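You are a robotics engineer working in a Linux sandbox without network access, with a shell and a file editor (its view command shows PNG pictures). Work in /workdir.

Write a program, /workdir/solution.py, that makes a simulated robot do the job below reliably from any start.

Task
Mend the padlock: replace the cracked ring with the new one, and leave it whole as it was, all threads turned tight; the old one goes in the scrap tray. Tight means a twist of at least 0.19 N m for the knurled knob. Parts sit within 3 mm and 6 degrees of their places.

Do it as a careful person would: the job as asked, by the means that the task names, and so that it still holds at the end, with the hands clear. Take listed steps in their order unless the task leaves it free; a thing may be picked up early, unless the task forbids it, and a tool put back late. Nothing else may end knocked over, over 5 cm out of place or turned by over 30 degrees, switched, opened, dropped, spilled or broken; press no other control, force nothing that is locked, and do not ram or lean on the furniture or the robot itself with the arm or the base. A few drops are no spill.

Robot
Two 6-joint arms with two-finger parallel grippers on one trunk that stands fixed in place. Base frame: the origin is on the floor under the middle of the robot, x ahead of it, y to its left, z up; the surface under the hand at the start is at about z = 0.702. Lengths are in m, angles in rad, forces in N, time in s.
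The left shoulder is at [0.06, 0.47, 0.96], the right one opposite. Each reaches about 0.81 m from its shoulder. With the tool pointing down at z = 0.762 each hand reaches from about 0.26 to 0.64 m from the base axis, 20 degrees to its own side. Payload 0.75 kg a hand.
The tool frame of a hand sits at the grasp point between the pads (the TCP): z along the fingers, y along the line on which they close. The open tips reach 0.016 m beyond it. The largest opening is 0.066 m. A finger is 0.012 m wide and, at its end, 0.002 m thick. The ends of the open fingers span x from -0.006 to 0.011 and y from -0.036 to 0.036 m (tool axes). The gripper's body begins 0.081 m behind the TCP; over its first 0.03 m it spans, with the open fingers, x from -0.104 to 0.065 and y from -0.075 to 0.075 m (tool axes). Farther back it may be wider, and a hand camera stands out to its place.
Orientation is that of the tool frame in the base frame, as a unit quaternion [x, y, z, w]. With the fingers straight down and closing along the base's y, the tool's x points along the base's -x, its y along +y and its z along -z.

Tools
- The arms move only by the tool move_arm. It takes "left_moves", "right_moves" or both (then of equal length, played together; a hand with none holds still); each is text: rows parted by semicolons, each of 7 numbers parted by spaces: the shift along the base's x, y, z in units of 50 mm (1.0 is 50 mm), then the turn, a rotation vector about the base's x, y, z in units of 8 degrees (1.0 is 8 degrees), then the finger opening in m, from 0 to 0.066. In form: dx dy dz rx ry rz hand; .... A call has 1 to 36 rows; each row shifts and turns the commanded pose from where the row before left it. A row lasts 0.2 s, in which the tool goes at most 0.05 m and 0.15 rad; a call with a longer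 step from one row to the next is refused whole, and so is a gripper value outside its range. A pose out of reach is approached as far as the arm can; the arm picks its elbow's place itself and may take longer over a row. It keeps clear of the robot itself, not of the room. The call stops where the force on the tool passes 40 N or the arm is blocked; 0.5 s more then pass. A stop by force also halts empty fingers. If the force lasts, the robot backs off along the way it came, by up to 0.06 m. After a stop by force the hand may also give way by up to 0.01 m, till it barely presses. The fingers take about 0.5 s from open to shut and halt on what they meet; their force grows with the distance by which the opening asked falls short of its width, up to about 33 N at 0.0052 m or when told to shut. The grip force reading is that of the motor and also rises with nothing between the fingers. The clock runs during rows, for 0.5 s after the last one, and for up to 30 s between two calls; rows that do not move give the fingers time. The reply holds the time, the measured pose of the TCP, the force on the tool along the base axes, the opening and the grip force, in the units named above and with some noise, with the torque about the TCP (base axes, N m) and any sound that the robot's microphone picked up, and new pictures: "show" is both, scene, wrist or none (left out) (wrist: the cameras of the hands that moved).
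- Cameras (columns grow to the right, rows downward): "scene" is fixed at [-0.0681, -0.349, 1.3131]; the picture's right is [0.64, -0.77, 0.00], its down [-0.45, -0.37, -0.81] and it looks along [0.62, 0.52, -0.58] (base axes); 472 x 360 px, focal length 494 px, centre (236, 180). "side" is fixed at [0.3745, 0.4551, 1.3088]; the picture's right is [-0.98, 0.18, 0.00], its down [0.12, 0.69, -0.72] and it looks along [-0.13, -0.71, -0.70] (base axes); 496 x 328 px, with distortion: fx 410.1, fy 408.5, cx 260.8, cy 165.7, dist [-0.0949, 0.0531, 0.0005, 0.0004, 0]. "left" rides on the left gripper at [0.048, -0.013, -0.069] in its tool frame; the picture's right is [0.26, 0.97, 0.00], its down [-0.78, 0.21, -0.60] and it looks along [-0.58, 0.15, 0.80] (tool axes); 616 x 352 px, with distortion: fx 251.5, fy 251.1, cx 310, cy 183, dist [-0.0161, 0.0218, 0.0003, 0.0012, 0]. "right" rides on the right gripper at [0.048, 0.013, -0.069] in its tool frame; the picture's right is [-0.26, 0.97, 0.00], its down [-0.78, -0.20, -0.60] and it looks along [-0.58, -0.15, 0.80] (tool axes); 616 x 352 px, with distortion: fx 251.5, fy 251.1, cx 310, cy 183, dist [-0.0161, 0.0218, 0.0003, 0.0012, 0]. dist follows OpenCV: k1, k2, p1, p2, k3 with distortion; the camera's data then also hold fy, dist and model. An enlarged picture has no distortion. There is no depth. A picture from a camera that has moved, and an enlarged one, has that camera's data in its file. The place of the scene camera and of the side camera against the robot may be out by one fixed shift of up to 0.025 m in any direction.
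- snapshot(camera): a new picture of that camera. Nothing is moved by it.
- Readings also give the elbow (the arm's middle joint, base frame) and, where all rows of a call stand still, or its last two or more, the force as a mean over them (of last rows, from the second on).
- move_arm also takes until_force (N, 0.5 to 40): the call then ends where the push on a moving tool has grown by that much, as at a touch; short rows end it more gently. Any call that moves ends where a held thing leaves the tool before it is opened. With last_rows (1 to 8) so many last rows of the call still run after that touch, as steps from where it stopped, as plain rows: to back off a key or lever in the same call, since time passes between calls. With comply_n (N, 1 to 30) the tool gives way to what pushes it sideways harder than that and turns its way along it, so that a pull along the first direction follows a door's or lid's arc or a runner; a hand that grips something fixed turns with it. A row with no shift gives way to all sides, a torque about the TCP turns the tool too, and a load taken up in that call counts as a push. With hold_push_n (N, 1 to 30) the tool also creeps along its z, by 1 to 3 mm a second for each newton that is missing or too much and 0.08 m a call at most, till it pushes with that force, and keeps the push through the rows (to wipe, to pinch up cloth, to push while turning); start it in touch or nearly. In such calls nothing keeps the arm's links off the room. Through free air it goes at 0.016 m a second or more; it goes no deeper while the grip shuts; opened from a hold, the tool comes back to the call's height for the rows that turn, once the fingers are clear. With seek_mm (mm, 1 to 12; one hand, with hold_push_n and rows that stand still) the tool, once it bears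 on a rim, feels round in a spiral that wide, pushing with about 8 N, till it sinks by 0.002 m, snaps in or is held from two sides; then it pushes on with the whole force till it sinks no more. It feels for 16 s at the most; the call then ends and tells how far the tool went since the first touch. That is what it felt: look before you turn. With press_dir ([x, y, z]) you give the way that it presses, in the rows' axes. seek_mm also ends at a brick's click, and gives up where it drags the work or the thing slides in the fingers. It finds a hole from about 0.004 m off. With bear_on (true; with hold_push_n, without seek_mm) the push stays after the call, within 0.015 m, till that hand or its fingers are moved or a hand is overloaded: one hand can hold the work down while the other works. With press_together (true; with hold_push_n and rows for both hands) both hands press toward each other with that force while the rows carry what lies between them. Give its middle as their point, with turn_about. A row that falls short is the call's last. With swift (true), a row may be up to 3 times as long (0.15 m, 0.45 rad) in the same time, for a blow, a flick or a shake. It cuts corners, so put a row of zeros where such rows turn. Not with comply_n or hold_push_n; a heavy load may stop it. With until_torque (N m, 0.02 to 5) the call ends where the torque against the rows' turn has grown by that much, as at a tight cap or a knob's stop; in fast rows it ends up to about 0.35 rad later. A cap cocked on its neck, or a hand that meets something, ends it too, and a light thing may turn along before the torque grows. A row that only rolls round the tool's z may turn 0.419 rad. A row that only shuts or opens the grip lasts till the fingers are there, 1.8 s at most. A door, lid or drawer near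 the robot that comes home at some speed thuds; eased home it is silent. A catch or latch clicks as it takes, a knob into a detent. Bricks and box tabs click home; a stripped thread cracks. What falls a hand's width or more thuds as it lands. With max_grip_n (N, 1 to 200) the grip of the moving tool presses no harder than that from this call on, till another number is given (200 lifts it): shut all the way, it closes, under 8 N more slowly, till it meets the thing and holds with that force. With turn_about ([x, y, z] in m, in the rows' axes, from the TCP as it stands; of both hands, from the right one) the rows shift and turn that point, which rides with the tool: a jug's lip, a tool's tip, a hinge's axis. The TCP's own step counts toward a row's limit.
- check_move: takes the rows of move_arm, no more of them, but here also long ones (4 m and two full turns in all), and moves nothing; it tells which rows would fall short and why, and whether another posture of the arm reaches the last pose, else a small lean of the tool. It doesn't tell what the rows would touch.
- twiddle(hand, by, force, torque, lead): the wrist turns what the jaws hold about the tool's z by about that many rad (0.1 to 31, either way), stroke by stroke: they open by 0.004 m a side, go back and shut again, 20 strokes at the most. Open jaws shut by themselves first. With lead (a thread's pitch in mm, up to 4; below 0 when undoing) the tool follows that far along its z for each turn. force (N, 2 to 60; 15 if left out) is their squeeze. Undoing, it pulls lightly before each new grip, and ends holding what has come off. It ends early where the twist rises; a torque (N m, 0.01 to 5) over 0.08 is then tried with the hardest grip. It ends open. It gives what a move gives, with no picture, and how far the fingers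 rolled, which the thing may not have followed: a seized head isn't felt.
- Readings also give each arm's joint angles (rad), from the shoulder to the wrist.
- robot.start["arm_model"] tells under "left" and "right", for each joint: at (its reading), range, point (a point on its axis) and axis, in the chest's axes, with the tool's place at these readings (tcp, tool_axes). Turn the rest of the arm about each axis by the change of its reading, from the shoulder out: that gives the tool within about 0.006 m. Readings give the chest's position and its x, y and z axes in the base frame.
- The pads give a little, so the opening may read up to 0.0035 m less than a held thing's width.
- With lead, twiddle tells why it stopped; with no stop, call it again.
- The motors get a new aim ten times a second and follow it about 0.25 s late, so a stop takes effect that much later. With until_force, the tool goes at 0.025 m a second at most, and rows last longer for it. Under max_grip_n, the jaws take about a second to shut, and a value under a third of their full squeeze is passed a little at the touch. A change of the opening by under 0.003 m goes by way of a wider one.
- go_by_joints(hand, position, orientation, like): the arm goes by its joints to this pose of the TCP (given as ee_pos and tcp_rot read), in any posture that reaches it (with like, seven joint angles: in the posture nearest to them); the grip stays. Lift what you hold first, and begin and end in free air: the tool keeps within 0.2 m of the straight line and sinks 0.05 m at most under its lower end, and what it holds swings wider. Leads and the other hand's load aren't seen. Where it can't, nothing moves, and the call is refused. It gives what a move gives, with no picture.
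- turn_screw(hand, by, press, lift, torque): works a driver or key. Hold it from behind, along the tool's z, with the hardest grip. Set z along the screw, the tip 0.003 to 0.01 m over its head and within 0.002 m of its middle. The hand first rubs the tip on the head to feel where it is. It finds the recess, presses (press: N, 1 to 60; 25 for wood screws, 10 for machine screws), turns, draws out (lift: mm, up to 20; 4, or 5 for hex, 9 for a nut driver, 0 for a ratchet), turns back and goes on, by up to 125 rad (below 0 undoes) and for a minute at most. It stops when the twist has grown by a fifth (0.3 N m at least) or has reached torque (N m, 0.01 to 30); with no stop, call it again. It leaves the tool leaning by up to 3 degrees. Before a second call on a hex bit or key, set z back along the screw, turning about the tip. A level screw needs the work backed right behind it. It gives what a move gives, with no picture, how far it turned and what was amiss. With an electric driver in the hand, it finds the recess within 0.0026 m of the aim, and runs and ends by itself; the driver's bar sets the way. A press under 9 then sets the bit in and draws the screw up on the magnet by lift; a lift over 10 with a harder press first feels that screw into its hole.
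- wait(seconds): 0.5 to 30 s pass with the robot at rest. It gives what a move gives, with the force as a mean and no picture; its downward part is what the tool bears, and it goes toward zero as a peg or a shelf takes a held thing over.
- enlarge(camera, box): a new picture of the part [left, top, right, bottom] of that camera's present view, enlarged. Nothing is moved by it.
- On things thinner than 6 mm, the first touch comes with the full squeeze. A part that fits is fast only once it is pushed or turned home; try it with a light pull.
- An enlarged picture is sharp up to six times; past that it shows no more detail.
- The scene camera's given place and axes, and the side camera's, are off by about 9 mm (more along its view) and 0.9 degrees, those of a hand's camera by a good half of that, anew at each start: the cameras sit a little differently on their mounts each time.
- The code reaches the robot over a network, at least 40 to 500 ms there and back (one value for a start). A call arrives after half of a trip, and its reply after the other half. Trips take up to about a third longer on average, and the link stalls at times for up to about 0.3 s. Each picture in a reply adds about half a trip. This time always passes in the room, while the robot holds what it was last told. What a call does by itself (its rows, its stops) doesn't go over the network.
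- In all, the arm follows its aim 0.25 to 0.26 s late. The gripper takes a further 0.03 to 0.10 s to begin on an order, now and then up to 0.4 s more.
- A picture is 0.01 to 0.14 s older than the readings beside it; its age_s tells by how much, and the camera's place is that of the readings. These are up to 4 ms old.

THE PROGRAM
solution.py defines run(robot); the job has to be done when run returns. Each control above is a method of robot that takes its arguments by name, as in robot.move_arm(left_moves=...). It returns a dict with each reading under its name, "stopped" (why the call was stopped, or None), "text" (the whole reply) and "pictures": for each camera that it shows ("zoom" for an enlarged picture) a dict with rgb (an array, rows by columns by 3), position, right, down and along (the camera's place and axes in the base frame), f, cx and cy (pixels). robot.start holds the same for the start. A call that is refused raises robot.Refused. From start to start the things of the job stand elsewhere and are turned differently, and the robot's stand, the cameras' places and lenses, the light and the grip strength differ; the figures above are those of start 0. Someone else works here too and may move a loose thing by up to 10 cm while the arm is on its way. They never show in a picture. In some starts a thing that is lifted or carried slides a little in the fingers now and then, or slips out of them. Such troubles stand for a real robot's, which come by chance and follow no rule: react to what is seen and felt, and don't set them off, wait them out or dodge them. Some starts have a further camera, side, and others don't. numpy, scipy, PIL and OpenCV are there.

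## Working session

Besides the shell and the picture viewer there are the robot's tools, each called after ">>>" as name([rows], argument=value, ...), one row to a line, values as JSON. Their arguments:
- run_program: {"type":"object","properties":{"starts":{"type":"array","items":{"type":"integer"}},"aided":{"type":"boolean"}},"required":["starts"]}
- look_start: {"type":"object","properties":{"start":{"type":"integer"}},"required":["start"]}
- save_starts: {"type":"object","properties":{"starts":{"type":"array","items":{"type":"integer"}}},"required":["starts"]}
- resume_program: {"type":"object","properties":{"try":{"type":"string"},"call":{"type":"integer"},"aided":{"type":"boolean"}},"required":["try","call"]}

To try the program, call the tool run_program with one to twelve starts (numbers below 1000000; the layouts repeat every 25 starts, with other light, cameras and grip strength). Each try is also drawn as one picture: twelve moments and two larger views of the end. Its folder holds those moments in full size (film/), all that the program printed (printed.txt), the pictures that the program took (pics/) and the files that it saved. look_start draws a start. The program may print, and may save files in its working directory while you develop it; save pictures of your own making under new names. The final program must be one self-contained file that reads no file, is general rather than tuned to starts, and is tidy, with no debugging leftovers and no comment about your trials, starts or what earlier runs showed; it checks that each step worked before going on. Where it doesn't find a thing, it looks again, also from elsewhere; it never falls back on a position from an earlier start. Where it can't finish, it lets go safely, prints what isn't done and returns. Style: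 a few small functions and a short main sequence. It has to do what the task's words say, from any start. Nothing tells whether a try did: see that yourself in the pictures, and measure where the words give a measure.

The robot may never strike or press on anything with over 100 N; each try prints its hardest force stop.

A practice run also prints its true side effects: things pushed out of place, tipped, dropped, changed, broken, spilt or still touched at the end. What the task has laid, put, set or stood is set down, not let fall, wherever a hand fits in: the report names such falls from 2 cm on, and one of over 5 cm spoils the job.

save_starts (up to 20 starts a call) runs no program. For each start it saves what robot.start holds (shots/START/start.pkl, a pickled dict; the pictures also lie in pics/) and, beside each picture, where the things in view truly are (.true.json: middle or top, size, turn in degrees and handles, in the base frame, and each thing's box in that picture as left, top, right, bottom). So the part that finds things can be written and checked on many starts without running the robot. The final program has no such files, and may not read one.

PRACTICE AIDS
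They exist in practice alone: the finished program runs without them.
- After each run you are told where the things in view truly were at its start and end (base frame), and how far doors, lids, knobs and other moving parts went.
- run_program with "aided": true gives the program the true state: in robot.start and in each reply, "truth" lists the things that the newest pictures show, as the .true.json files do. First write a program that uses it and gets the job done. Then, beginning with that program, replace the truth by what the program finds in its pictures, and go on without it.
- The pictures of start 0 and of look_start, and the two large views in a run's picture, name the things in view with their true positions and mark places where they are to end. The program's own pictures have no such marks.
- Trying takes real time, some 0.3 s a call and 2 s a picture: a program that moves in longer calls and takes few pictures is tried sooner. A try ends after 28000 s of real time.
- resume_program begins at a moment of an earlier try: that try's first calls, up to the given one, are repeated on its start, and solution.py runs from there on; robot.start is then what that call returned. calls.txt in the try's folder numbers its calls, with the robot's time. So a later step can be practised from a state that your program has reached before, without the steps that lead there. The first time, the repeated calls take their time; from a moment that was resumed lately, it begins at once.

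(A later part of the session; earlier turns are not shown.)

```bash
cd /workdir && ls -la . dev runs && cat dev/p1_core.py
```

```text
.:
total 104
drwxr-xr-x  8 agent agent  4096 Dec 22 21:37 .
drwxr-xr-x 22 root  root   4096 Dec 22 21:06 ..
-rw-r--r--  1 agent agent  1316 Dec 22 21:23 a1.py
-rw-r--r--  1 agent agent   547 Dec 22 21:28 a2.py
-rw-r--r--  1 agent agent  2336 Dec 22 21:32 a3.py
-rw-r--r--  1 agent agent  4177 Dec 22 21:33 a4.py
-rw-r--r--  1 agent agent  1209 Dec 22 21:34 a5.py
-rw-r--r--  1 agent agent  2429 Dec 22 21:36 a6.py
-rw-r--r--  1 agent agent  1126 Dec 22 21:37 a7.py
-rw-r--r--  1 agent agent  1033 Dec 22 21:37 a8.py
drwxr-xr-x  2 agent agent  4096 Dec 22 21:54 dev
-rw-r--r--  1 agent agent   544 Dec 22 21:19 mont.py
drwxr-xr-x  2 agent agent  4096 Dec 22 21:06 pics
drwxr-xr-x  5 agent agent  4096 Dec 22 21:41 runs
drwxr-xr-x 27 agent agent  4096 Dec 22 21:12 shots
-rw-r--r--  1 agent agent 21541 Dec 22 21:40 solution.py
drwxr-xr-x  3 agent agent  4096 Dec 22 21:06 start0
-rw-r--r--  1 agent agent   752 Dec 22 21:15 summ.py
-rw-r--r--  1 agent agent   672 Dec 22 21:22 tile.py
drwxr-xr-x  2 agent agent  4096 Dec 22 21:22 v

dev:
total 76
drwxr-xr-x 2 agent agent  4096 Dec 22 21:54 .
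drwxr-xr-x 8 agent agent  4096 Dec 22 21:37 ..
-rw-r--r-- 1 agent agent  2522 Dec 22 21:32 T4.pkl
-rw-r--r-- 1 agent agent  2522 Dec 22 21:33 T4b.pkl
-rw-r--r-- 1 agent agent  2088 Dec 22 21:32 ba.py
-rw-r--r-- 1 agent agent   605 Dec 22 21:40 devhead.py
-rw-r--r-- 1 agent agent   148 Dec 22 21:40 devtail.py
-rw-r--r-- 1 agent agent  1628 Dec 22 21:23 exp2.py
-rw-r--r-- 1 agent agent  2138 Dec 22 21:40 exp3.py
-rw-r--r-- 1 agent agent  1926 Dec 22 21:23 exp_base.py
-rw-r--r-- 1 agent agent   802 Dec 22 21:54 jlog.py
-rw-r--r-- 1 agent agent  1835 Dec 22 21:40 log.py
-rw-r--r-- 1 agent agent 18650 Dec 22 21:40 p1_core.py
-rw-r--r-- 1 agent agent  1287 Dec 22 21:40 show.py
-rw-r--r-- 1 agent agent  1005 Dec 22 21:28 util.py

runs:
total 20
drwxr-xr-x 5 agent agent 4096 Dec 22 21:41 .
drwxr-xr-x 8 agent agent 4096 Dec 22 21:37 ..
drwxr-xr-x 4 agent agent 4096 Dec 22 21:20 003_start0
drwxr-xr-x 4 agent agent 4096 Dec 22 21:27 004_start2
drwxr-xr-x 4 agent agent 4096 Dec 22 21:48 005_start7
import cv2
import numpy as np
from numpy.linalg import inv, norm
from scipy.spatial.transform import Rotation

MM, DEG = 0.001, np.pi / 180
OPEN = 0.066


# ---------------------------------------------------------------- poses and shapes

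def pose(shift=(0, 0, 0), turn=(0, 0, 0)):
    """4x4 pose from a shift and a rotation vector."""
    T = np.eye(4)
    T[:3, :3], T[:3, 3] = cv2.Rodrigues(np.array(turn, float))[0], shift
    return T


def carry(T, points):
    return np.asarray(points) @ T[:3, :3].T + T[:3, 3]


def gap(a, b):
    """Shift and rotation vector that lead from pose a to pose b."""
    return np.r_[b[:3, 3] - a[:3, 3], Rotation.from_matrix(b[:3, :3] @ a[:3, :3].T).as_rotvec()]


def moved(T, step):
    """Pose T shifted, and turned about its own origin, by a step as gap gives it."""
    out = pose(turn=step[3:]) @ T
    out[:3, 3] = T[:3, 3] + step[:3]
    return out


def raised(T, height):
    return pose([0, 0, height]) @ T


def loop(x0, x1, half, radius, z):
    """Outline of a rectangle with rounded corners at height z."""
    corners = [(x1 - radius, half - radius), (x0 + radius, half - radius),
               (x0 + radius, radius - half), (x1 - radius, radius - half)]
    return np.array([[x + radius * np.cos(a), y + radius * np.sin(a), z] for k, (x, y) in enumerate(corners)
                     for a in np.linspace(k, k + 1, 9) * np.pi / 2])


def circle(radius, z, x=0.0):
    return loop(x - radius, x + radius, radius, radius, z)


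def ramp(value, low, high):
    return np.clip((value - low) / (high - low), 0, 1)


TINTS = {
    'wood': lambda r, g, b: ramp(r, 55, 95) * ramp(g / r, .5, .6) * ramp(g / r, 1.12, 1.04)
    * ramp(b / r, .17, .3) * ramp(b / g, 1.02, .94),
    'brass': lambda r, g, b: ramp(r, 35, 60) * ramp(g / r, .4, .5) * ramp(g / r, 1.05, .95) * ramp(b / r, .36, .24),
    'blue': lambda r, g, b: ramp(b / g, 1.15, 1.4) * ramp(b / r, 1.05, 1.4),
    'green': lambda r, g, b: ramp(g / r, 1.1, 1.4) * ramp(g / b, 1.1, 1.35),
    'red': lambda r, g, b: ramp(r / g, 1.3, 1.6) * ramp(b / g, .62, .75),
    'dark': lambda r, g, b: ramp(r, 110, 60),
    'any': lambda r, g, b: 0 * r,
}


class Shape:
    """A convex body, with rims (outline, +1 on a face that looks up or -1 down) of the holes in it."""

    def __init__(self, tint, layers, rims=()):
        self.tint, self.points, self.rims = tint, np.vstack(layers), rims


BOARD = Shape('wood', [loop(-.085, .085, .17, 0, z) for z in (-.01, 0)], [(loop(-.0185, .0566, .0185, 0, .0095), 1)])
FOOT = Shape('brass', [loop(-.017, .055, .017, .011, .012)])
STACK = Shape('green', [circle(.0175, z) for z in (.012, .048)])
POST = Shape('any', [circle(.006, z, .044) for z in (.012, .069)])
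RING = Shape('blue', [circle(.0175, z) for z in (-.006, .006)], [(circle(.0073, .006 * s), s) for s in (1, -1)])
PLATE = Shape('brass', [loop(-.0368, .0368, .0178, .0114, z) for z in (-.0037, .0037)],
              [(circle(.0044, .004 * s, .025), s) for s in (1, -1)])
KNOB = Shape('any', [circle(.013, -.003), circle(.013, .008), circle(.0108, .011)])


def finger(side, opening):
    """Tip and root of one finger as two convex point sets in the tool frame."""
    tip = [[9, 0, 16], [9, 1.6, 16], [-1, 0, 16], [-1, 1.6, 16],
           [19, 3, -34], [19, 24, -34], [-18, 4, -34], [-30, 24, -34]]
    root = [[x, y, z] for x, z in ((19, -32), (28, -38), (31, -47), (27, -80), (-36, -80), (-36, -40)) for y in (3, 26)]
    return [(np.array(p) * MM + [0, opening / 2, 0]) * [1, side, 1] for p in (tip, root)]


# ---------------------------------------------------------------- pictures

class Picture:
    """An undistorted picture. Poses and points given to it are in the board's frame, like its own pose."""

    def __init__(self, data):
        rgb, self.f = data['rgb'], data['f']
        self.centre = np.array([data['cx'], data['cy']]) - 0.5
        if 'dist' in data:
            lens = np.array([[self.f, 0, self.centre[0]], [0, self.f, self.centre[1]], [0, 0, 1]])
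            rgb = cv2.undistort(rgb, lens, np.array(data['dist']))
        self.rgb = cv2.GaussianBlur(rgb.astype(np.float32), (0, 0), 0.6)
        self.hidden = np.zeros(rgb.shape[:2], np.float32)
        axes = np.array([data['right'], data['down'], data['along']]).T
        self.pose = pose(data['position'], Rotation.from_matrix(axes).as_rotvec())

    def project(self, points):
        seen = carry(inv(self.pose), points)
        return seen[..., :2] / np.maximum(seen[..., 2:], 2 * MM) * self.f + self.centre

    def tint(self, name):
        return TINTS[name](*np.moveaxis(self.rgb + 4, -1, 0))

    def hide(self, points, margin=2):
        """Mark what lies behind a convex body as not to be seen."""
        hull = cv2.convexHull(self.project(points).round().astype(np.int32))
        cv2.fillConvexPoly(self.hidden, hull, 1)
        cv2.polylines(self.hidden, [hull], True, 1, 2 * margin)

    def visible(self, pixels):
        return sample(self.hidden, pixels[None], 1)[0] < 0.01


def sample(image, pixels, outside=None):
    pixels = np.clip(pixels, -9999, 9999).astype(np.float32)
    border = cv2.BORDER_REPLICATE if outside is None else cv2.BORDER_CONSTANT
    return cv2.remap(image, pixels, None, cv2.INTER_LINEAR, borderMode=border, borderValue=outside or 0)


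def trace(pic, T, path, side=1):
    """Points every few pixels along a path on a thing at pose T, with their normals in the picture."""
    pixels = pic.project(carry(T, path))
    steps = np.diff(pixels, axis=0)
    run = np.r_[0, np.cumsum(np.minimum(norm(steps, axis=1), 900) + 1e-9)]
    at = np.arange(1, run[-1], min(4, run[-1] / 24 + 0.1))
    normals = steps[np.searchsorted(run, at) - 1] @ [[0, -side], [side, 0]]
    return np.array([np.interp(at, run, c) for c in path.T]).T, normals / (norm(normals, axis=1)[:, None] + 1e-12)


def outline(pic, T, shape):
    """Points on the silhouette and the visible rims of a shape, with normals that lead out of it."""
    order = cv2.convexHull(pic.project(carry(T, shape.points)).astype(np.float32), returnPoints=False)[:, 0]
    pieces = [trace(pic, T, shape.points[np.r_[order, order[0]]])]
    if shape is BOARD:
        top = pieces[0][0][:, 2] > -0.1 * MM
        pieces = [(pieces[0][0][top], pieces[0][1][top])]
    eye = (inv(T) @ pic.pose)[2, 3]
    pieces += [trace(pic, T, np.vstack([rim, rim[0]]), up) for rim, up in shape.rims if (eye - rim[0, 2]) * up > 0]
    return [np.vstack(column) for column in zip(*pieces)]


def edges(pic, tint, pixels, normals, reach):
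    """Offsets along the normals of the best edge within reach (pixels), and whether there is one."""
    along = np.arange(-reach - 2, reach + 2.1, 0.5)
    lines = pixels[:, None] + along[:, None] * normals[:, None]
    across = (normals @ [[0, 1], [-1, 0]])[:, None]
    colour = sum(sample(pic.rgb, lines + k * across) for k in (-1, 0, 1)) / 3
    slope = norm(colour[:, 5:-3] - colour[:, 3:-5], axis=2)
    inside = TINTS[tint](*np.moveaxis(colour + 4, -1, 0))
    peak = (slope >= np.roll(slope, 1, 1)) & (slope >= np.roll(slope, -1, 1)) & (slope > 6)
    peak[:, [0, -1]] = False
    near = np.exp(-(along[4:-4] / reach) ** 2)
    score = peak * np.sqrt(slope) * near * np.clip(0.25 + inside[:, :-8] - inside[:, 8:], 0, None)
    row, best = np.arange(len(score)), np.maximum(score.argmax(axis=1), 1)
    a, b, c = (slope[row, best + k] for k in (-1, 0, 1))
    return along[4 + best] + np.clip(0.25 * (a - c) / (a - 2 * b + c - 1e-6), -.5, .5), score.max(axis=1) > 0


def fit(pic, shape, T, doubt, reaches, outline=outline):
    """Fit a shape's pose to the picture's edges, starting at T with covariance doubt (in its own frame).

    Gives the step in its own frame, the covariance that is left, and the share of its outline that was found."""
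    step, left, share = np.zeros(6), doubt, 0.0
    for reach in reaches:
        now = T @ pose(step[:3], step[3:])
        points, normals = outline(pic, now, shape)
        pixels = pic.project(carry(now, points))
        keep = pic.visible(pixels) & pic.visible(pixels + 2 * normals)
        if keep.sum() < 10:
            return step, doubt, 0.0
        points, normals, pixels = points[keep], normals[keep], pixels[keep]
        offset, found = edges(pic, shape.tint, pixels, normals, reach)
        nudged = [T @ pose(s[:3], s[3:]) for s in step + 1e-5 * np.eye(6)]
        slopes = np.array([((pic.project(carry(n, points)) - pixels) * normals).sum(1) for n in nudged]).T / 1e-5
        wanted = offset + slopes @ step
        for width in reach * np.array([1, .6, .4, .25, .2, .2]):
            weight = found / (1 + ((wanted - slopes @ step) / width) ** 2) ** 2 / (0.4 + reach / 8) ** 2
            left = inv(inv(doubt) + slopes.T @ (slopes * weight[:, None]))
            step = left @ slopes.T @ (weight * wanted)
        good = found & (abs(wanted - slopes @ step) < 1.2)
        share = good.mean()
    DEBUG(pic, pixels, good)  #dev
    return step, left, share


def spread(*sigmas):
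    return np.diag(np.square(sigmas))


def top_view(pic, image, centre, height, half, cell):
    """An image of the picture laid out on a level square round centre; x runs down the rows, y across."""
    steps = np.arange(-half, half + cell / 2, cell)
    x, y = np.meshgrid(centre[0] + steps, centre[1] + steps, indexing='ij')
    grid = np.dstack([x, y, 0 * x + height])
    pixels = pic.project(grid)
    return grid, sample(image, pixels, 0), 1 - sample(pic.hidden, pixels, 1)


def match_board(pics, centre, height, half, turns):
    """Level pose at which a wooden rectangle of the board's size best fits the pictures, and its score."""
    views = [top_view(pic, pic.tint('wood'), centre, height, half, 5 * MM) for pic in pics]
    wood = sum((2 * image - 0.7) * seen for _, image, seen in views) / len(pics)
    x, y = np.mgrid[-42:43, -42:43] * 5 * MM
    best = []
    for turn in turns:
        out = np.maximum(abs(x * np.cos(turn) + y * np.sin(turn)) - .085, abs(y * np.cos(turn) - x * np.sin(turn)) - .17)
        stencil = (out < 0) - 1.0 * ((out >= 0) & (out < .02))
        score = cv2.filter2D(wood, -1, stencil / (out < 0).sum(), borderType=cv2.BORDER_CONSTANT)
        best.append((score.max(), pose(views[0][0].reshape(-1, 3)[score.argmax()], [0, 0, turn])))
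    return max(best, key=lambda found: found[0])


# ---------------------------------------------------------------- the arm

DOWN = pose(turn=[0, np.pi, 0])
JOINTS = [0, 1, 3, 4, 5, 6]


class Trouble(Exception):
    """A step did not work."""


class Arm:
    """One arm. It learns its joint offsets, its camera's mount and the board's place from its own pictures."""

    def __init__(self, robot, name, board):
        self.robot, self.name, self.board = robot, name, board
        model, chest = robot.start['arm_model'][name], np.array(robot.start['chest position'])
        self.zero, self.limits = np.array(model['at'])[JOINTS], np.array(model['range'])[JOINTS]
        self.pivots = np.array(model['point'])[JOINTS] + chest
        self.axes = np.array([np.array(model['axis'][j]) / norm(model['axis'][j]) for j in JOINTS])
        self.home = pose(model['tcp'] + chest, Rotation.from_matrix(np.transpose(model['tool_axes'])).as_rotvec())
        self.offsets = np.zeros(6)
        self.doubt = spread(.01, .01, .01, .04, .04, .05, .015, .015, .004, .003, .003, .06)
        self.band = np.array([6, 13, 10, 3, 3, 6]) * 0.001
        self.strain, self.grip = np.zeros(6), OPEN
        self.take(robot.start)
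        self.aim = self.looked = self.q
        self.mount = inv(self.forward(self.q)[0]) @ Picture(robot.start['pictures'][name]).pose
        self.lens = Picture(robot.start['pictures'][name])
        self.margin = 25

    def forward(self, q):
        """Tool pose in the base frame at joint angles q, and the Jacobian there."""
        T, axes, pivots = np.eye(4), [], []
        for axis, pivot, angle in zip(self.axes, self.pivots, q - self.zero):
            axes.append(T[:3, :3] @ axis)
            pivots.append(carry(T, pivot))
            turn = pose(turn=axis * angle)
            turn[:3, 3] = pivot - turn[:3, :3] @ pivot
            T = T @ turn
        T = T @ self.home
        return T, np.hstack([np.cross(axes, T[:3, 3] - pivots), axes]).T

    def inverse(self, T, q):
        """Joint angles near q that put the tool at T (base frame), or None."""
        for _ in range(25):
            now, jacobian = self.forward(q)
            miss = gap(now, T)
            if abs(miss).max() < 2e-5:
                return q
            step = np.linalg.solve(jacobian.T @ jacobian + 1e-6 * np.eye(6), jacobian.T @ miss)
            q = q + step * min(1, 0.5 / abs(step).max())
            q[2] = max(q[2], 0.1)
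        return None

    def take(self, reply):
        """Take in the readings of a reply."""
        self.reply, self.opening = reply, reply[self.name + '_opening']
        q = np.array(reply[self.name + '_joint angles'])[JOINTS]
        T, jacobian = self.forward(q)
        miss = reply[self.name + '_ee_pos'] - T[:3, 3]
        self.q = q + jacobian[:3].T @ np.linalg.solve(jacobian[:3] @ jacobian[:3].T + 0.005 * np.eye(3), miss)

    @property
    def tool(self):
        """Where the tool truly is, in the board's frame."""
        return inv(self.board) @ self.forward(self.q + self.offsets)[0]

    def send(self, aims, **options):
        """Command a series of joint aims, one row each, and keep track of the strain against friction."""
        for first in range(0, len(aims), 36):
            chunk, before = [self.aim] + aims[first:first + 36], self.q
            poses = [self.forward(q)[0] for q in chunk]
            rows = [np.r_[gap(a, b) / ([.05] * 3 + [8 * DEG] * 3), self.grip] for a, b in zip(poses, poses[1:])]
            text = '; '.join(' '.join('%.5f' % v for v in row) for row in rows)
            self.take(self.robot.move_arm(**{self.name + '_moves': text}, **options))
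            self.strain = self.strain + (chunk[-1] - self.aim) - (self.q - before)
            self.aim = chunk[-1]

    def move(self, T, speed=0.12):
        """Take the tool straight to T through free air, leading each joint by its friction."""
        start, before = self.tool, self.q
        way = gap(start, T)
        count = int(max(norm(way[:3]) / (0.2 * speed), norm(way[3:]) / 0.11)) + 1
        q, strain, sag, aims = self.q, self.strain, self.aim - self.q - self.strain, []
        for share in np.arange(1, count + 1) / count:
            goal = self.inverse(self.board @ moved(start, way * share), q + self.offsets)
            if goal is None:
                raise Trouble('a pose is out of reach')
            step, q = goal - self.offsets - q, goal - self.offsets
            strain = np.where(abs(step) * count > 0.001, np.sign(step) * self.band, 0.5 * strain)
            aims.append(q + sag + strain)
        self.send(aims)
        slid = (abs(self.q - before) > 0.002) & (abs(strain) == self.band) & (self.strain * strain > 0)
        self.strain = np.where(slid, strain, np.clip(self.strain, -self.band, self.band))

    def settle(self, T, within=0.7 * MM, speed=0.12, tries=5):
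        """Move to T and correct until the tool is there."""
        for _ in range(tries):
            self.move(T, speed)
            miss = gap(self.tool, T)
            NOTE('settle', miss=miss, strain=self.strain)  #dev
            if norm(miss * [1, 1, .5, .04, .04, .03]) < within:
                break

    def set_grip(self, opening, **options):
        self.grip = opening
        self.send([self.aim] * 2, **options)

    def picture(self, at=None, zoom=1.0):
        """A picture from the hand, enlarged round the point at, with the fingers marked as hiding what is behind."""
        size = np.array(self.lens.hidden.shape[::-1])
        self.lens.pose = self.tool @ self.mount
        middle = size / 2 if at is None else self.lens.project(at)
        corner = np.clip(middle - size / zoom / 2, 0, size - size / zoom)
        box = [int(v) for v in np.r_[corner, corner + size / zoom]]
        pic = Picture(self.robot.enlarge(camera=self.name, box=box)['pictures']['zoom'])
        pic.pose = self.lens.pose
        for piece in finger(1, self.opening) + finger(-1, self.opening):
            pic.hide(carry(self.tool, piece), self.margin)
        return pic

    def sight_board(self, pic, reaches=(8, 4, 2.5)):
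        """Correct the joint offsets and the board's place by the board's edges in the picture."""
        travel = np.minimum(abs(self.q - self.looked).max(), 1)
        drift = np.square([.001, .002, .002, .004, .004, .004]) * (0.1 + travel)
        self.doubt, self.looked = self.doubt + np.diag(np.r_[drift, 1e-8, 1e-8, 0, 0, 0, 1e-7]), self.q
        T, jacobian = self.forward(self.q + self.offsets)
        spin = self.board[:3, :3].T @ jacobian[3:]
        slide = self.board[:3, :3].T @ (jacobian[:3] + np.cross(jacobian[3:].T, self.board[:3, 3] - T[:3, 3]).T)
        effect = np.hstack([-np.vstack([slide, spin]), np.eye(6)])
        doubt = effect @ self.doubt @ effect.T + spread(*[0.1 * MM] * 3, *[0.001] * 3)
        step, left, share = fit(pic, BOARD, np.eye(4), doubt, reaches)
        NOTE('board', step=step, share=share)  #dev
        if share > 0.45:
            gain = self.doubt @ effect.T @ inv(doubt)
            change = gain @ step
            self.offsets, self.board = self.offsets + change[:6], self.board @ pose(change[6:9], change[9:])
            self.doubt = self.doubt - gain @ (doubt - left) @ gain.T
            pic.pose = self.tool @ self.mount
        return share > 0.45

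    def sight_fingers(self):
        """Find how the camera sits on the hand from the open fingertips, seen against the board."""
        def tips(pic, T, shape):
            path = np.array([[13.9, 12.7, -9], [9, 1.6, 16], [9, -.08, 16], [-1.05, -.08, 16], [-7.7, 1.73, -4]]) * MM
            pieces = [trace(pic, T, (path + [0, self.opening / 2, 0]) * [1, s, 1], -s) for s in (1, -1)]
            return [np.vstack(column) for column in zip(*pieces)]

        pic = self.picture(carry(self.tool, [0, 0, .016]), 2.0)
        pic.hidden[:], pic.pose = 0, self.mount
        doubt = spread(.01, .01, .01, .012, .003, .012)
        starts = [pose([x, y, 0]) for x in (0, -.006, .006) for y in (0, -.006, .006)]
        fits = [(fit(pic, Shape('dark', [[0, 0, 0]]), T, doubt, (40, 25, 12, 6, 3, 2.5), tips), T) for T in starts]
        (step, _, share), T = max(fits, key=lambda found: found[0][2])
        NOTE('fingers', step=step + np.r_[T[:3, 3], 0, 0, 0], share=share)  #dev
        if share > 0.75:
            self.mount, self.margin = inv(T @ pose(step[:3], step[3:])) @ self.mount, 3
        return share > 0.75
```

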